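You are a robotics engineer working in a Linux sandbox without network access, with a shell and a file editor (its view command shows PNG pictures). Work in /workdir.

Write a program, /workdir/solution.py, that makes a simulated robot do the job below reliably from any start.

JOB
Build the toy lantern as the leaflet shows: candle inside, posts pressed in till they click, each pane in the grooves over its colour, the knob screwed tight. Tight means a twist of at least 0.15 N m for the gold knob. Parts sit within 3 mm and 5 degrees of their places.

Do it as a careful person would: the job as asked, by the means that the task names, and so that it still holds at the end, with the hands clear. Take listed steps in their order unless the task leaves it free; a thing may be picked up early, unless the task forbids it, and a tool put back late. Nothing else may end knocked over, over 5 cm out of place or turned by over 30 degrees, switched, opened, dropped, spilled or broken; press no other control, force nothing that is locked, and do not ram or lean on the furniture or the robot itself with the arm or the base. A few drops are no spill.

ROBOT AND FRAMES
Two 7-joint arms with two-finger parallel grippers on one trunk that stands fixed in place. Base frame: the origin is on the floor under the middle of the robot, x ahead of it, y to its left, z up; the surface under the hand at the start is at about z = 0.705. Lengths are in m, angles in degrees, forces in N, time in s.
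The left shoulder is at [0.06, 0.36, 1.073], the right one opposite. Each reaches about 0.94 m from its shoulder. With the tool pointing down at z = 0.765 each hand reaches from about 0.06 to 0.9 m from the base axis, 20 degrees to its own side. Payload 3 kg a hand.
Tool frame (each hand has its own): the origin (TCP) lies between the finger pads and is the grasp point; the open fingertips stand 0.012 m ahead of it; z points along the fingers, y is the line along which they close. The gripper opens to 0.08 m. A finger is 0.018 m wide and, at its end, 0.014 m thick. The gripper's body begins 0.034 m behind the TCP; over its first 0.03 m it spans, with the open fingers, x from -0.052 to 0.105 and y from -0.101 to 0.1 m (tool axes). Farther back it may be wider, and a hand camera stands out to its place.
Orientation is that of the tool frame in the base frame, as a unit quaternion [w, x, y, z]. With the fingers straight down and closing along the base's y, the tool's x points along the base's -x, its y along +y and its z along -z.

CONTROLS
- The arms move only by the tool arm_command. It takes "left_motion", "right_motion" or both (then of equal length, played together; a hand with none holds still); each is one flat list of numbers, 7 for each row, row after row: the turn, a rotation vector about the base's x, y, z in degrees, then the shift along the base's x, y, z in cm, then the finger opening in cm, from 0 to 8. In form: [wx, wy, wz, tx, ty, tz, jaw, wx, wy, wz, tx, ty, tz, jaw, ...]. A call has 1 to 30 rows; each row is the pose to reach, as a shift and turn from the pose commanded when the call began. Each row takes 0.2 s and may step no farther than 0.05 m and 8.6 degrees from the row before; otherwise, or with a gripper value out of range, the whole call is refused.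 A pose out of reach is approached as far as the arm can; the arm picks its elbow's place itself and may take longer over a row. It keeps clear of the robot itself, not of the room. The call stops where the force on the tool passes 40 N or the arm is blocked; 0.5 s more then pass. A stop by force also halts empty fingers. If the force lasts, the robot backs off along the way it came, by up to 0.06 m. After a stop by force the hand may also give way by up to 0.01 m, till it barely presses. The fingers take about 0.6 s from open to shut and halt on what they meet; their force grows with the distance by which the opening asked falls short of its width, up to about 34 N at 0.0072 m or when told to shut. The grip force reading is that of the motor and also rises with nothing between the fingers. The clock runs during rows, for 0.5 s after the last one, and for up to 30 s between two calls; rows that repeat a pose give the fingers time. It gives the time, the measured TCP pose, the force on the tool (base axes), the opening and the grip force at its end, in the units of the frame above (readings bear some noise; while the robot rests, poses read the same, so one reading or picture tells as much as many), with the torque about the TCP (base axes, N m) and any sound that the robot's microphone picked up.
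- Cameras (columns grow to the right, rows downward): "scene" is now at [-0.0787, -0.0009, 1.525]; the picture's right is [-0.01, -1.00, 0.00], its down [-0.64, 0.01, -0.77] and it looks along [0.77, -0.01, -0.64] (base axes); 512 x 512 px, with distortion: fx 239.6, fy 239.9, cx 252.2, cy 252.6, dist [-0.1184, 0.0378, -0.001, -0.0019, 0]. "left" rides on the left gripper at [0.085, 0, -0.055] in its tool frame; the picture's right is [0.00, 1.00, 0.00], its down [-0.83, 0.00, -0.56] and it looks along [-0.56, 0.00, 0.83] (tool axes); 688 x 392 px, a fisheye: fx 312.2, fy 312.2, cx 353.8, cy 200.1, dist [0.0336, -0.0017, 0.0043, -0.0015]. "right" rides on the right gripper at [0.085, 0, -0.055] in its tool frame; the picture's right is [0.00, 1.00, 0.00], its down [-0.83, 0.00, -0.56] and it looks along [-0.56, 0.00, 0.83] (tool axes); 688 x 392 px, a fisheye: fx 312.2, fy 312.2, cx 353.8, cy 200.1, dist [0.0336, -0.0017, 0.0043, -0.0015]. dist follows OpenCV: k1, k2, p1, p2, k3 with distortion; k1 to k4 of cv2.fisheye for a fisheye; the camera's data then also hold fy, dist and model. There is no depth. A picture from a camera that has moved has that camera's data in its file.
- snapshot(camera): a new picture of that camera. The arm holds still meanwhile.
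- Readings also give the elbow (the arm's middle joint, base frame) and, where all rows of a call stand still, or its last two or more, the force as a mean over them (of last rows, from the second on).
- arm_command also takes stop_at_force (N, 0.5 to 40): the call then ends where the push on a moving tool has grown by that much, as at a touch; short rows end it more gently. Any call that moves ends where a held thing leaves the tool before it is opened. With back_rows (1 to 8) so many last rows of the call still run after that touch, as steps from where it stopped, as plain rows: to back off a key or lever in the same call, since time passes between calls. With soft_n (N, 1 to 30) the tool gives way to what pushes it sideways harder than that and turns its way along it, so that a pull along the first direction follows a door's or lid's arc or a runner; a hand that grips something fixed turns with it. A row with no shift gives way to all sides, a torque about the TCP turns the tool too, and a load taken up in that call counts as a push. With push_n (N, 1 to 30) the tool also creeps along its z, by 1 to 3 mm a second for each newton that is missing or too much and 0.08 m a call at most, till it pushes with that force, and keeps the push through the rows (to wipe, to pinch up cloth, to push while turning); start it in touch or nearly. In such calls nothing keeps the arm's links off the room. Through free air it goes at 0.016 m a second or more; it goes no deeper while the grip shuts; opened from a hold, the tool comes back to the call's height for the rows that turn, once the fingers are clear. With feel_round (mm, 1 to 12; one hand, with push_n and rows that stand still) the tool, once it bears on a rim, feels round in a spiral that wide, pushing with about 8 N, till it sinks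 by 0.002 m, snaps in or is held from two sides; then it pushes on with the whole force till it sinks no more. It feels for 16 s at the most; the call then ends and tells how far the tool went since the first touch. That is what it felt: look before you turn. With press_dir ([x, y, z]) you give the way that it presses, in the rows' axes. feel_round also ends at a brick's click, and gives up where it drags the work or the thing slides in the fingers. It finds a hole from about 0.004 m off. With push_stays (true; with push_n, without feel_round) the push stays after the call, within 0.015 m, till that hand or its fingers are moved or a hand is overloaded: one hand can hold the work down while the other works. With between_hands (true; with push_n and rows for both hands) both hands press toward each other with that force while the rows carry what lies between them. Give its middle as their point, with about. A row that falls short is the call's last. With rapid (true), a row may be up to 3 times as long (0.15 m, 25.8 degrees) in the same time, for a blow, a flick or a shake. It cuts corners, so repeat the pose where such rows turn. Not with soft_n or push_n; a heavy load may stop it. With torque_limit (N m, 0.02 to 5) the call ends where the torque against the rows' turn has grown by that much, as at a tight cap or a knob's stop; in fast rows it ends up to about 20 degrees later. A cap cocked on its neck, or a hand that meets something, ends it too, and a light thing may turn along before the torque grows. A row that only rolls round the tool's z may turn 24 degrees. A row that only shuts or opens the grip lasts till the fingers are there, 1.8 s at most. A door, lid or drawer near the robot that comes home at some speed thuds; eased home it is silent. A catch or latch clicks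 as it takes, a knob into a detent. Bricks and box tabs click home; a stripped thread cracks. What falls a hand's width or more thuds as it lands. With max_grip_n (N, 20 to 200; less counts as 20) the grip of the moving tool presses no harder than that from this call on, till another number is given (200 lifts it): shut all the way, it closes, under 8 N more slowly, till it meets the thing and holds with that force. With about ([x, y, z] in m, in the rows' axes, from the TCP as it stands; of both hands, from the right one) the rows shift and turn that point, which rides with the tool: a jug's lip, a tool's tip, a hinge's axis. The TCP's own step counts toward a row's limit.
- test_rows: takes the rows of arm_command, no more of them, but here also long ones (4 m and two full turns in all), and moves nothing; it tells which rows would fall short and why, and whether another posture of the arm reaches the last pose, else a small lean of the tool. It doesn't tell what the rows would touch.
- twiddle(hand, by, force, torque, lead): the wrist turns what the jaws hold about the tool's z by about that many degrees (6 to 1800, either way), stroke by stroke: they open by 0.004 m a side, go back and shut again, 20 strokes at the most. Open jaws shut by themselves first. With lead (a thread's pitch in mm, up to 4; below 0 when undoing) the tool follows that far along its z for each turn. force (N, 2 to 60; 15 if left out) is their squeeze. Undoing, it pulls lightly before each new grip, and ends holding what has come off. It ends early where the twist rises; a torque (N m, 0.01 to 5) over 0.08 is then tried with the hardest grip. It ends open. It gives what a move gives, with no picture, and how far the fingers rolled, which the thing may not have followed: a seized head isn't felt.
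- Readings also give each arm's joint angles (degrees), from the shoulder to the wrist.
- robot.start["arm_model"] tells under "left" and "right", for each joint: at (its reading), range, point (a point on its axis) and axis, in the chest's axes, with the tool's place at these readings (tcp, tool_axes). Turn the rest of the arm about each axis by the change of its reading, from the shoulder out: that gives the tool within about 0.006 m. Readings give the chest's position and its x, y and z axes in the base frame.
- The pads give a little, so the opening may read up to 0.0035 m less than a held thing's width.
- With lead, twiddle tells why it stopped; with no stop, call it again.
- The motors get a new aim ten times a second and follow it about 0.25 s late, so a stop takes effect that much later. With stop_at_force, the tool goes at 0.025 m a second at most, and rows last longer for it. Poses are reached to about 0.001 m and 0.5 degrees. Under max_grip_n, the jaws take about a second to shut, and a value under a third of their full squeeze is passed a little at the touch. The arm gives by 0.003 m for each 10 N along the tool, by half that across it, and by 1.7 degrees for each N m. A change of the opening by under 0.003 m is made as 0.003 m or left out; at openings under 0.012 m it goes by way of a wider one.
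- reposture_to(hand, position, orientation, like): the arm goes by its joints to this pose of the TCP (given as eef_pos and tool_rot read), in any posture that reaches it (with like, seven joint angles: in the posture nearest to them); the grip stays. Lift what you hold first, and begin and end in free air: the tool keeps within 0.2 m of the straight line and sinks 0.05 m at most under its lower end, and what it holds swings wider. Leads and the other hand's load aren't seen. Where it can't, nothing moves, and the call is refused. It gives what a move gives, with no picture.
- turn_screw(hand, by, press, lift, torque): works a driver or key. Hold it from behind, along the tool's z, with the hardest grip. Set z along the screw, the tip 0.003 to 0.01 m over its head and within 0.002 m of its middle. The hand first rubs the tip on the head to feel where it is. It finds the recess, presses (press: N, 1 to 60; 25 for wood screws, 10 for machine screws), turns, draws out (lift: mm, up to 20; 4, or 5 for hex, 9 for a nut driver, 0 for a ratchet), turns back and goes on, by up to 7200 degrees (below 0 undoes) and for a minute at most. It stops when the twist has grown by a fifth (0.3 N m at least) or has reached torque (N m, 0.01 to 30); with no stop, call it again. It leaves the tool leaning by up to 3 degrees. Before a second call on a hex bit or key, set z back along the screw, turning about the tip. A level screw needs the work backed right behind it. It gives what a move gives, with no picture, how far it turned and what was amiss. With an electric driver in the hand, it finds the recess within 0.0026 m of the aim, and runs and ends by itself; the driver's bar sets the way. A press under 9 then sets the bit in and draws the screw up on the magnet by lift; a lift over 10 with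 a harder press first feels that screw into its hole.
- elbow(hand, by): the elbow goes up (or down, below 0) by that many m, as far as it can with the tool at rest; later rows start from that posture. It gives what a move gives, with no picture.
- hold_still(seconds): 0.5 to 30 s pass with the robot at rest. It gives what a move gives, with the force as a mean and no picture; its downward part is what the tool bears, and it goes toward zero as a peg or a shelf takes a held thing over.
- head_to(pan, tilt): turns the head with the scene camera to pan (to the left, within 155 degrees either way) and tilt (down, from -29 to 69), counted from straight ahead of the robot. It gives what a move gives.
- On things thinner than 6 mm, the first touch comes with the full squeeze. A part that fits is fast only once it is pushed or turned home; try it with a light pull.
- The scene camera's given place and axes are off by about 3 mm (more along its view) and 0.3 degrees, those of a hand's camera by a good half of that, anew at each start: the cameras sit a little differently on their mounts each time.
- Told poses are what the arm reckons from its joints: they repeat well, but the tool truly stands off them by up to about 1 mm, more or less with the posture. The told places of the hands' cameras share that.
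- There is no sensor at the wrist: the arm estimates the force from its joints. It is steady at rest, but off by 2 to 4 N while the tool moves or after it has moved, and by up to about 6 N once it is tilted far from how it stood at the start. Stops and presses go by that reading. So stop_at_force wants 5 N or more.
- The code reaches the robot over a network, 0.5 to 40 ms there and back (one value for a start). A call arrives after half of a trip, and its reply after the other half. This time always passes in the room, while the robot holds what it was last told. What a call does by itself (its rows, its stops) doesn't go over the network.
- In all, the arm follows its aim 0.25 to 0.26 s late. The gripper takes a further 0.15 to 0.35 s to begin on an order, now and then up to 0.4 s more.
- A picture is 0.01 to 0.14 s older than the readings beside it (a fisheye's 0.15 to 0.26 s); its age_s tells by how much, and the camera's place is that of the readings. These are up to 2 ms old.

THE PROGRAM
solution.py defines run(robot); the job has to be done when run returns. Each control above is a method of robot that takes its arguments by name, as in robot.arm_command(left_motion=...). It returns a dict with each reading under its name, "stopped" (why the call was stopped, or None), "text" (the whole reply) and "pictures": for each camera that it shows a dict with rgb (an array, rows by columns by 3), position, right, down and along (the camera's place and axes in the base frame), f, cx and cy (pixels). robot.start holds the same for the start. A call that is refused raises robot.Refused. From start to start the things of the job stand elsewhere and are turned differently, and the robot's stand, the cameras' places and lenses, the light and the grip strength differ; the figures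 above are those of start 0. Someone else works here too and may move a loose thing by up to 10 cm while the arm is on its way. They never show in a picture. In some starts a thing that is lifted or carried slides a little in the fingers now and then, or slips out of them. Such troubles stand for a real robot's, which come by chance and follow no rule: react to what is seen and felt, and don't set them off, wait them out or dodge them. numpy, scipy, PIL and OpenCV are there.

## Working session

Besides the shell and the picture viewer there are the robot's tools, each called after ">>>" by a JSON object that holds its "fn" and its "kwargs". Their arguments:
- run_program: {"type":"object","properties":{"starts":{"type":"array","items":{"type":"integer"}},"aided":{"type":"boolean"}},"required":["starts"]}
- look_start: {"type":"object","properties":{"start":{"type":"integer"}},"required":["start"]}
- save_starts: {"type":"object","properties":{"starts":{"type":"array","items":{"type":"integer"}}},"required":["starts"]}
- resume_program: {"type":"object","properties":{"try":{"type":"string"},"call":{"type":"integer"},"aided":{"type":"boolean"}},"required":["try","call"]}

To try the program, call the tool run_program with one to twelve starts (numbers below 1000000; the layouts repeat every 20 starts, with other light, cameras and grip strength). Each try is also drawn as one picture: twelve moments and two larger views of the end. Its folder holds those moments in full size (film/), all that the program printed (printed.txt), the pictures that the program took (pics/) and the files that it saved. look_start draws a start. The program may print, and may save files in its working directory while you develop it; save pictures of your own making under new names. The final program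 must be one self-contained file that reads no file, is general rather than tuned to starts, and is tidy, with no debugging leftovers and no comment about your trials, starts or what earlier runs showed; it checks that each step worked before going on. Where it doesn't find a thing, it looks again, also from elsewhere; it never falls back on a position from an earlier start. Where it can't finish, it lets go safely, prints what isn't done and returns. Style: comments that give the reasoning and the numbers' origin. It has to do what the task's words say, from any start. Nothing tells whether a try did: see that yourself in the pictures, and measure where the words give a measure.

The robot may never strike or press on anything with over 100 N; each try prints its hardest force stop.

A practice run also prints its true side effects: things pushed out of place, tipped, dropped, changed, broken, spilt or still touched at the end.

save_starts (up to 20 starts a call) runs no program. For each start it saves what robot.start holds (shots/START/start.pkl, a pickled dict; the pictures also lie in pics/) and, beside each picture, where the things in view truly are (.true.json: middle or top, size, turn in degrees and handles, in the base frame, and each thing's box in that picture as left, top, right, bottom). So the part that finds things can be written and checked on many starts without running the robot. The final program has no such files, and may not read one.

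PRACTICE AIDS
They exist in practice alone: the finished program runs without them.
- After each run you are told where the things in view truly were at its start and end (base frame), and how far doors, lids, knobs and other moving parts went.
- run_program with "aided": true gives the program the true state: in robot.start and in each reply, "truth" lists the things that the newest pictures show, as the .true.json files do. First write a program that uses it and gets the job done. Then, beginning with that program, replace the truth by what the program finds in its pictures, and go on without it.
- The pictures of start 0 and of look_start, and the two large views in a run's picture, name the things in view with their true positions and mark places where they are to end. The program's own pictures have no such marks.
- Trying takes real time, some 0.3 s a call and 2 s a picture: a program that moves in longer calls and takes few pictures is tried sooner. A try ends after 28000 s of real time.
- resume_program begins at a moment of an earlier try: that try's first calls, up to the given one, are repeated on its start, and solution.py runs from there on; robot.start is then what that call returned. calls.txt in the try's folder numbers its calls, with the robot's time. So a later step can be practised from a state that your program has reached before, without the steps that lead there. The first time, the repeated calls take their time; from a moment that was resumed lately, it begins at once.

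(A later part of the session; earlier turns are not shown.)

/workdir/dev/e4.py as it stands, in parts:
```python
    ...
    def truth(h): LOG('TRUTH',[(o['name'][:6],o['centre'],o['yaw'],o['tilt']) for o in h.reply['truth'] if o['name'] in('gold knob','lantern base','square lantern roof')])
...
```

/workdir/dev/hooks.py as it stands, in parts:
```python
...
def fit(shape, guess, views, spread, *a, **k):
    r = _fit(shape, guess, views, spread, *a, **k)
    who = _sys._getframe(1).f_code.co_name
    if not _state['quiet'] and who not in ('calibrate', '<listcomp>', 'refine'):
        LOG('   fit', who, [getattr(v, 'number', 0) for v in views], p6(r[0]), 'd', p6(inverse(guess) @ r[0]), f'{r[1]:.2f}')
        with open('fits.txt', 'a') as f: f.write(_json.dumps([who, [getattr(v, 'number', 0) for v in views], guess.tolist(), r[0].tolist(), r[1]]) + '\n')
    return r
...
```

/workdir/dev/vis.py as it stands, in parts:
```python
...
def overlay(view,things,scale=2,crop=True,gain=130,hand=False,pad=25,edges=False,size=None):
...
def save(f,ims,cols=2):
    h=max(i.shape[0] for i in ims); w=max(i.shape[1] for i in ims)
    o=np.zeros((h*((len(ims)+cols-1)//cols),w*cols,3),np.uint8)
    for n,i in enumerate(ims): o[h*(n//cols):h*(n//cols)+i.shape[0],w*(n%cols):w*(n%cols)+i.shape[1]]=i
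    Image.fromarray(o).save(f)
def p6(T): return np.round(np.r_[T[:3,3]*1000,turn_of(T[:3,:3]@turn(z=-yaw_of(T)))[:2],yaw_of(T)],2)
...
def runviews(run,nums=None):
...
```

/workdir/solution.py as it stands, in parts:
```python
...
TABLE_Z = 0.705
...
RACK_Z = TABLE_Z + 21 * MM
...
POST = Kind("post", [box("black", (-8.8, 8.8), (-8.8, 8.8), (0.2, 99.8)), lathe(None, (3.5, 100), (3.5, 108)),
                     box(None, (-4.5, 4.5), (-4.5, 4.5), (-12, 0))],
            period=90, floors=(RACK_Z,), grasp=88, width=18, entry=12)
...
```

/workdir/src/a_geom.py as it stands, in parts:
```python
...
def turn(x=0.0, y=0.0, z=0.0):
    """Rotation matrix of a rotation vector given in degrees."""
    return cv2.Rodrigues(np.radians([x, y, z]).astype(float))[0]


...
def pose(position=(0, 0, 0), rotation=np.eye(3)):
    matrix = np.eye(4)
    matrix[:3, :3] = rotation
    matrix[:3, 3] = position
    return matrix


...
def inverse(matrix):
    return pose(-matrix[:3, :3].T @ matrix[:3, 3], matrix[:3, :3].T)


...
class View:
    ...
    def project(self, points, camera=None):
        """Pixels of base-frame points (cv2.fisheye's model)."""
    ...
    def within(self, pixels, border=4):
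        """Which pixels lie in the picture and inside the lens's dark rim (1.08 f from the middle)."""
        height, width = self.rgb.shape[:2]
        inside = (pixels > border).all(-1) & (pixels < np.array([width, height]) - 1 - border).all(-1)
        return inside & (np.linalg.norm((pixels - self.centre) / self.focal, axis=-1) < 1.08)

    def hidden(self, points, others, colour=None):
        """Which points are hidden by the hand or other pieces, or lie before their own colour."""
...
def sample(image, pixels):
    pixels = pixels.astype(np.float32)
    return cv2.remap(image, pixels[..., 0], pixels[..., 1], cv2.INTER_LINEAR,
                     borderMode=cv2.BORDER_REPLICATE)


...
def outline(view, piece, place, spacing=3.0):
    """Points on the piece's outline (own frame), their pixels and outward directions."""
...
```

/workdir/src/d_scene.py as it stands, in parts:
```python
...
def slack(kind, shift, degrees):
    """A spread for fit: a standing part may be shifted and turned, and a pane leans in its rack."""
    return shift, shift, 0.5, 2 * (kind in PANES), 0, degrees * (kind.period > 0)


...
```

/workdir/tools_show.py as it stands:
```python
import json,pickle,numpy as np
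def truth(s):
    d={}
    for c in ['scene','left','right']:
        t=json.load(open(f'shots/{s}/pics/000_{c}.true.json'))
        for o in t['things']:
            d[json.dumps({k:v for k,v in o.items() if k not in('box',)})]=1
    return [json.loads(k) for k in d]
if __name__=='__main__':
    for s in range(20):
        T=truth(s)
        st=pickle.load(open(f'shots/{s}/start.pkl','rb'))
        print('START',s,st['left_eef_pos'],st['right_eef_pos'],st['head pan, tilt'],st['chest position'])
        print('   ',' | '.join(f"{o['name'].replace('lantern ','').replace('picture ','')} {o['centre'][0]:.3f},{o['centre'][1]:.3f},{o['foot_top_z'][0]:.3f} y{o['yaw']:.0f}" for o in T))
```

```bash
cd /workdir && cat > dev/t14.py <<'E'
exec(open('/workdir/dev/vis.py').read())
V=runviews('020_start46',[20,24,28,37])
ims=[]
for n,p in ((24,pose([.6535,.2991,.7259],turn(z=69.9))),(24,pose([.654,.301,.726],turn(z=-92))),(37,pose([.666,.361,.726],turn(z=-101)))):
    ims.append(overlay(V[n],[(POST.shape,p)],size=420,pad=40))
    for yaw in (0,-15,15,-30,30,45):
        r=fit(POST.shape,p@pose(rotation=turn(z=yaw)),[V[n]],slack(POST,8,12))
        print(n,yaw,p6(r[0]),round(r[1],2))
save('/tmp/a.png',ims,3)
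E
python3 dev/t14.py
```

```text
24 0 [653.76 299.42 725.81   0.     0.    70.35] 0.6
24 -15 [653.63 299.26 725.77   0.     0.    70.23] 0.61
24 15 [655.06 301.27 725.86   0.     0.    73.27] 0.6
24 -30 [655.09 298.35 725.9    0.     0.    43.01] 0.6
24 30 [655.53 301.95 725.82   0.     0.    74.39] 0.66
24 45 [654.31 297.1  725.85   0.     0.   134.56] 0.57
24 0 [ 655.18  301.44  725.94    0.      0.   -106.46] 0.62
24 -15 [ 653.63  299.23  725.89    0.      0.   -109.85] 0.61
24 15 [ 655.54  301.96  725.92    0.      0.   -105.61] 0.64
24 -30 [ 653.59  299.2   725.86    0.      0.   -109.87] 0.6
24 30 [655.05 298.29 725.99   0.     0.   -46.99] 0.59
24 45 [654.33 297.14 726.     0.     0.   -45.4 ] 0.58
37 0 [ 666.79  360.95  726.      0.      0.   -100.99] 0.79
37 -15 [ 666.73  360.86  725.97    0.      0.   -101.3 ] 0.77
37 15 [ 666.82  360.94  725.94    0.      0.   -100.8 ] 0.79
37 -30 [ 666.71  360.9   725.95    0.      0.   -101.51] 0.77
37 30 [ 666.9   360.95  725.95    0.      0.   -100.2 ] 0.79
37 45 [665.64 363.   725.94   0.     0.   -22.14] 0.6
```

View /tmp/a.png

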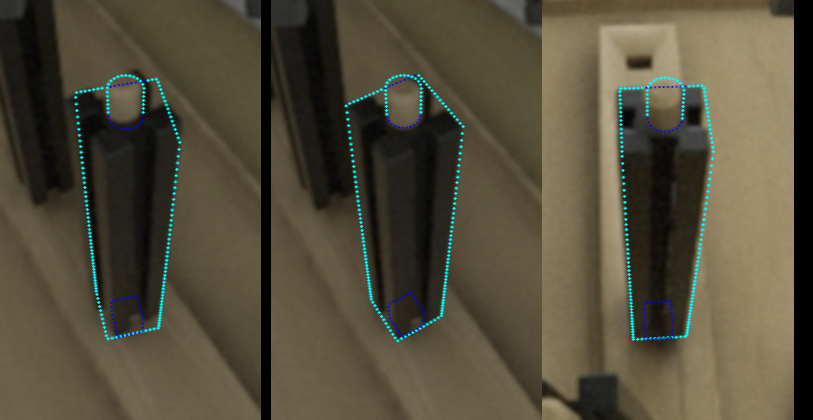

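```bash
cd /workdir && cat > dev/t15.py <<'E'
exec(open('/workdir/dev/vis.py').read())
import re
def postcases(runs):
    out=[]
    for run in runs:
        T={}
        for l in open(f'/workdir/runs/{run}/truth.txt'):
            c,t=json.loads(l); T[c]=t
        c=0
        for l in open(f'/workdir/runs/{run}/log.txt'):
            m=re.match(r'\s+c(\d+) ',l)
            if m: c=int(m[1])
            m=re.match(r'\s+refine post \[(\d+)\] \[(\S+) (\S+)',l)
            if m:
                p=np.array([float(m[2]),float(m[3])])/1000
                o=min([o for o in T[c] if o[0]=='lantern post'],key=lambda o:np.linalg.norm(o[1][:2]-p))
                out.append((run,int(m[1]),pose([*o[1][:2],RACK_Z],turn(z=o[2]))))
    return out
if __name__=='__main__':
  for run in [os.path.basename(d) for d in sorted(glob.glob('/workdir/runs/020_*'))]:
    cs=postcases([run]); V=runviews(run,[n for _,n,_ in cs])
    for _,n,p in cs:
        v=V[n]; pts,px,nm=outline(v,POST.shape[0],p)
        L=np.log(v.rgb).max(2)
        i=sample(L,(px-5*nm)[None])[0]; o=sample(L,(px+5*nm)[None])[0]
        steps = np.linspace(-0.25, 0.25, 41)
        points = np.dstack(np.meshgrid(v.eye[0] + steps, v.eye[1] + steps, [TABLE_Z])).reshape(-1, 3)
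        pixels = v.project(points); w=sample(L,pixels[None])[0][v.within(pixels)&~v.hidden(points,())]
        r=fit(POST.shape,p,[v],slack(POST,8,12))
        print(run,n,'in',np.percentile(i,[50,90]).round(2),'out',np.percentile(o,[10,50]).round(2),'wood',np.median(w).round(2),'fit',p6(inverse(p)@r[0])[[0,1,5]],round(r[1],2))
E
python3 dev/t15.py
```

```text
020_start45 20 in [-1.38 -0.63] out [-0.54 -0.06] wood 0.07 fit [-0.61  0.57 -0.31] 0.85
020_start45 24 in [-1.33 -0.78] out [-0.4   0.05] wood 0.13 fit [-0.6  -0.05 -0.13] 0.87
020_start45 28 in [-1.25 -0.66] out [-0.34  0.14] wood 0.25 fit [-0.73  0.46  0.13] 0.78
020_start45 32 in [-1.25 -1.1 ] out [-0.47 -0.14] wood -0.11 fit [-0.39  0.25 -0.29] 0.97
020_start46 20 in [-1.28 -0.76] out [-0.27 -0.02] wood 0.13 fit [0.41 0.   0.15] 0.86
020_start46 24 in [-1.52 -0.74] out [-1.67 -0.51] wood -0.39 fit [ -0.48   1.16 -14.46] 0.62
020_start46 28 in [-1.11 -0.49] out [-0.24  0.12] wood 0.16 fit [0.58 1.18 2.39] 0.54
020_start46 37 in [-1.26 -0.67] out [-0.24  0.21] wood 0.17 fit [-0.1   0.78  0.01] 0.79
020_start47 20 in [-1.36 -0.79] out [-0.67 -0.13] wood 0.09 fit [-0.22 -0.11  0.54] 0.86
020_start47 24 in [-1.38 -0.9 ] out [-0.46  0.01] wood 0.15 fit [-0.2  -0.14  0.16] 0.91
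020_start47 28 in [-1.23 -0.78] out [-0.36  0.1 ] wood 0.27 fit [-0.6   0.11  0.2 ] 0.87
020_start47 32 in [-1.3  -1.12] out [-0.66 -0.23] wood -0.16 fit [-0.31  0.03  0.27] 0.97
020_start48 20 in [-1.21 -0.61] out [-0.46  0.01] wood 0.26 fit [-0.22  0.18  0.85] 0.85
020_start48 24 in [-1.32 -0.69] out [-0.38  0.07] wood 0.29 fit [-0.16  0.03  0.54] 0.86
020_start48 28 in [-1.18 -0.75] out [-0.28  0.25] wood 0.37 fit [-0.23  0.03  1.58] 0.83
020_start48 32 in [-1.16 -0.98] out [-0.42 -0.09] wood -0.06 fit [-0.58 -0.32  0.36] 0.95
020_start49 20 in [-1.37 -0.82] out [-0.42 -0.05] wood 0.13 fit [ 1.8  -0.23  0.23] 0.91
020_start49 24 in [-1.4  -0.87] out [-0.44 -0.01] wood 0.14 fit [ 1.96 -0.07  0.55] 0.9
020_start49 28 in [-1.24 -0.76] out [-0.42  0.11] wood 0.22 fit [ 1.95  0.29 -0.11] 0.81
020_start49 32 in [-1.28 -1.1 ] out [-0.6  -0.27] wood -0.13 fit [1.26 0.45 0.07] 0.98
020_start56 20 in [-1.2  -0.68] out [-0.34  0.  ] wood 0.16 fit [-0.57  0.13  0.43] 0.87
020_start56 24 in [-1.3  -0.77] out [-0.48  0.06] wood 0.18 fit [-0.48 -0.1   0.62] 0.88
020_start56 28 in [-1.21 -0.63] out [-0.45  0.11] wood 0.25 fit [-0.64  0.15  1.05] 0.84
020_start56 32 in [-1.25 -1.06] out [-0.47 -0.16] wood -0.12 fit [-0.86  0.27  0.46] 0.97
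020_start63 20 in [-1.35 -0.78] out [-0.6  -0.13] wood 0.1 fit [-0.34 -0.34  1.37] 0.89
020_start63 24 in [-1.28 -0.81] out [-0.58  0.02] wood 0.13 fit [-0.36 -0.47  0.71] 0.88
020_start63 28 in [-1.22 -0.75] out [-0.5   0.11] wood 0.17 fit [-0.17 -0.51  0.53] 0.86
020_start63 32 in [-1.27 -1.12] out [-0.51 -0.18] wood -0.13 fit [-0.14 -0.15  0.47] 0.98
```

```bash
cd /workdir && python3 - <<'E'
import re,glob,collections,numpy as np
S=collections.defaultdict(list)
for f in glob.glob('runs/020_*/log.txt'):
    step=None;k=0
    for l in open(f):
        if l.startswith('> build_in'): step=l[11:].strip()
        if l.startswith('> aim'): ph='aim'
        if l.startswith('> let_go'): ph='let'
        m=re.match(r'\s+fit (see_lantern|let_go) .* (\d\.\d\d)$',l.rstrip())
        if m: S[step,ph,m[1]].append(float(m[2]))
for k,v in S.items(): print(k,len(v),np.percentile(v,[0,10,50]).round(2))
E
python3 - <<'E'
import sys; sys.path.insert(0,'/workdir')
import numpy as np
from tools_show import truth
for s in range(20):
    t=truth(s)
    t=list(t.values()) if isinstance(t,dict) else t
    out=[]
    for o in t:
        if any(k in o['name'] for k in ('lantern','candle','knob','pane')) and 'tray' not in o['name'] and 'leaf' not in o['name'] and o.get('centre'):
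            c=np.array(o['centre']); d=np.hypot(c[0]-.06,abs(c[1])-.36)
            if d<.39 or d>.70: out.append(f"{o['name'].split()[-1]}({c[0]:.2f},{c[1]:.2f}) {d:.2f}")
    print(s,out)
E
```

```text
('candle', 'aim', 'see_lantern') 14 [0.99 0.99 1.  ]
('candle', 'let', 'see_lantern') 7 [0.81 0.81 0.82]
('candle', 'let', 'let_go') 7 [0.6  0.69 0.93]
('post', 'aim', 'see_lantern') 55 [0.05 0.9  0.94]
('post', 'let', 'see_lantern') 26 [0.43 0.62 0.88]
('post', 'let', 'let_go') 26 [0.92 0.94 0.97]
('red pane', 'aim', 'see_lantern') 24 [0.74 0.82 0.86]
('red pane', 'let', 'see_lantern') 12 [0.73 0.74 0.77]
('red pane', 'let', 'let_go') 12 [0.84 0.89 1.  ]
('yellow pane', 'aim', 'see_lantern') 24 [0.63 0.66 0.73]
('yellow pane', 'let', 'see_lantern') 12 [0.49 0.54 0.6 ]
('yellow pane', 'let', 'let_go') 12 [0.57 0.74 0.99]
('square roof', 'aim', 'see_lantern') 6 [0.79 0.8  0.82]
('square roof', 'let', 'see_lantern') 6 [0.08 0.08 0.11]
('square roof', 'let', 'let_go') 6 [0.85 0.86 0.88]
('bead', 'aim', 'see_lantern') 10 [0.71 0.77 0.87]
('bead', 'let', 'see_lantern') 5 [0.63 0.69 0.78]
('bead', 'let', 'let_go') 5 [0.69 0.73 0.87]
('round roof', 'aim', 'see_lantern') 10 [0.78 0.82 0.91]
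('round roof', 'let', 'see_lantern') 5 [0.45 0.45 0.46]
('round roof', 'let', 'let_go') 5 [0.67 0.71 0.79]
('knob', 'aim', 'see_lantern') 12 [0.43 0.47 0.84]
('knob', 'let', 'see_lantern') 3 [0.67 0.68 0.74]
('knob', 'let', 'let_go') 3 [0.7  0.71 0.73]
0 []
1 ['post(0.70,0.05) 0.72']
2 []
3 ['pane(0.35,-0.16) 0.35', 'roof(0.38,-0.30) 0.33', 'bead(0.32,0.54) 0.31', 'knob(0.29,0.23) 0.26']
4 []
5 ['candle(0.39,0.25) 0.35']
6 []
7 ['pane(0.40,-0.31) 0.35', 'roof(0.43,-0.45) 0.39', 'bead(0.39,0.15) 0.39', 'roof(0.35,-0.20) 0.34']
8 []
9 ['pane(0.40,-0.20) 0.38', 'roof(0.43,-0.34) 0.37', 'bead(0.34,0.19) 0.33', 'knob(0.40,0.26) 0.35']
10 []
11 ['knob(0.38,0.26) 0.34']
12 ['base(0.69,-0.02) 0.71']
13 ['base(0.71,-0.01) 0.73']
14 []
15 ['candle(0.35,-0.13) 0.37', 'pane(0.40,-0.31) 0.35', 'roof(0.43,-0.45) 0.39', 'bead(0.37,0.37) 0.31', 'knob(0.41,0.18) 0.39']
16 ['candle(0.43,0.42) 0.37', 'pane(0.35,-0.16) 0.35', 'roof(0.38,-0.30) 0.33', 'bead(0.33,0.44) 0.28']
17 ['knob(0.43,0.31) 0.37']
18 []
19 ['base(0.72,-0.07) 0.72']
```

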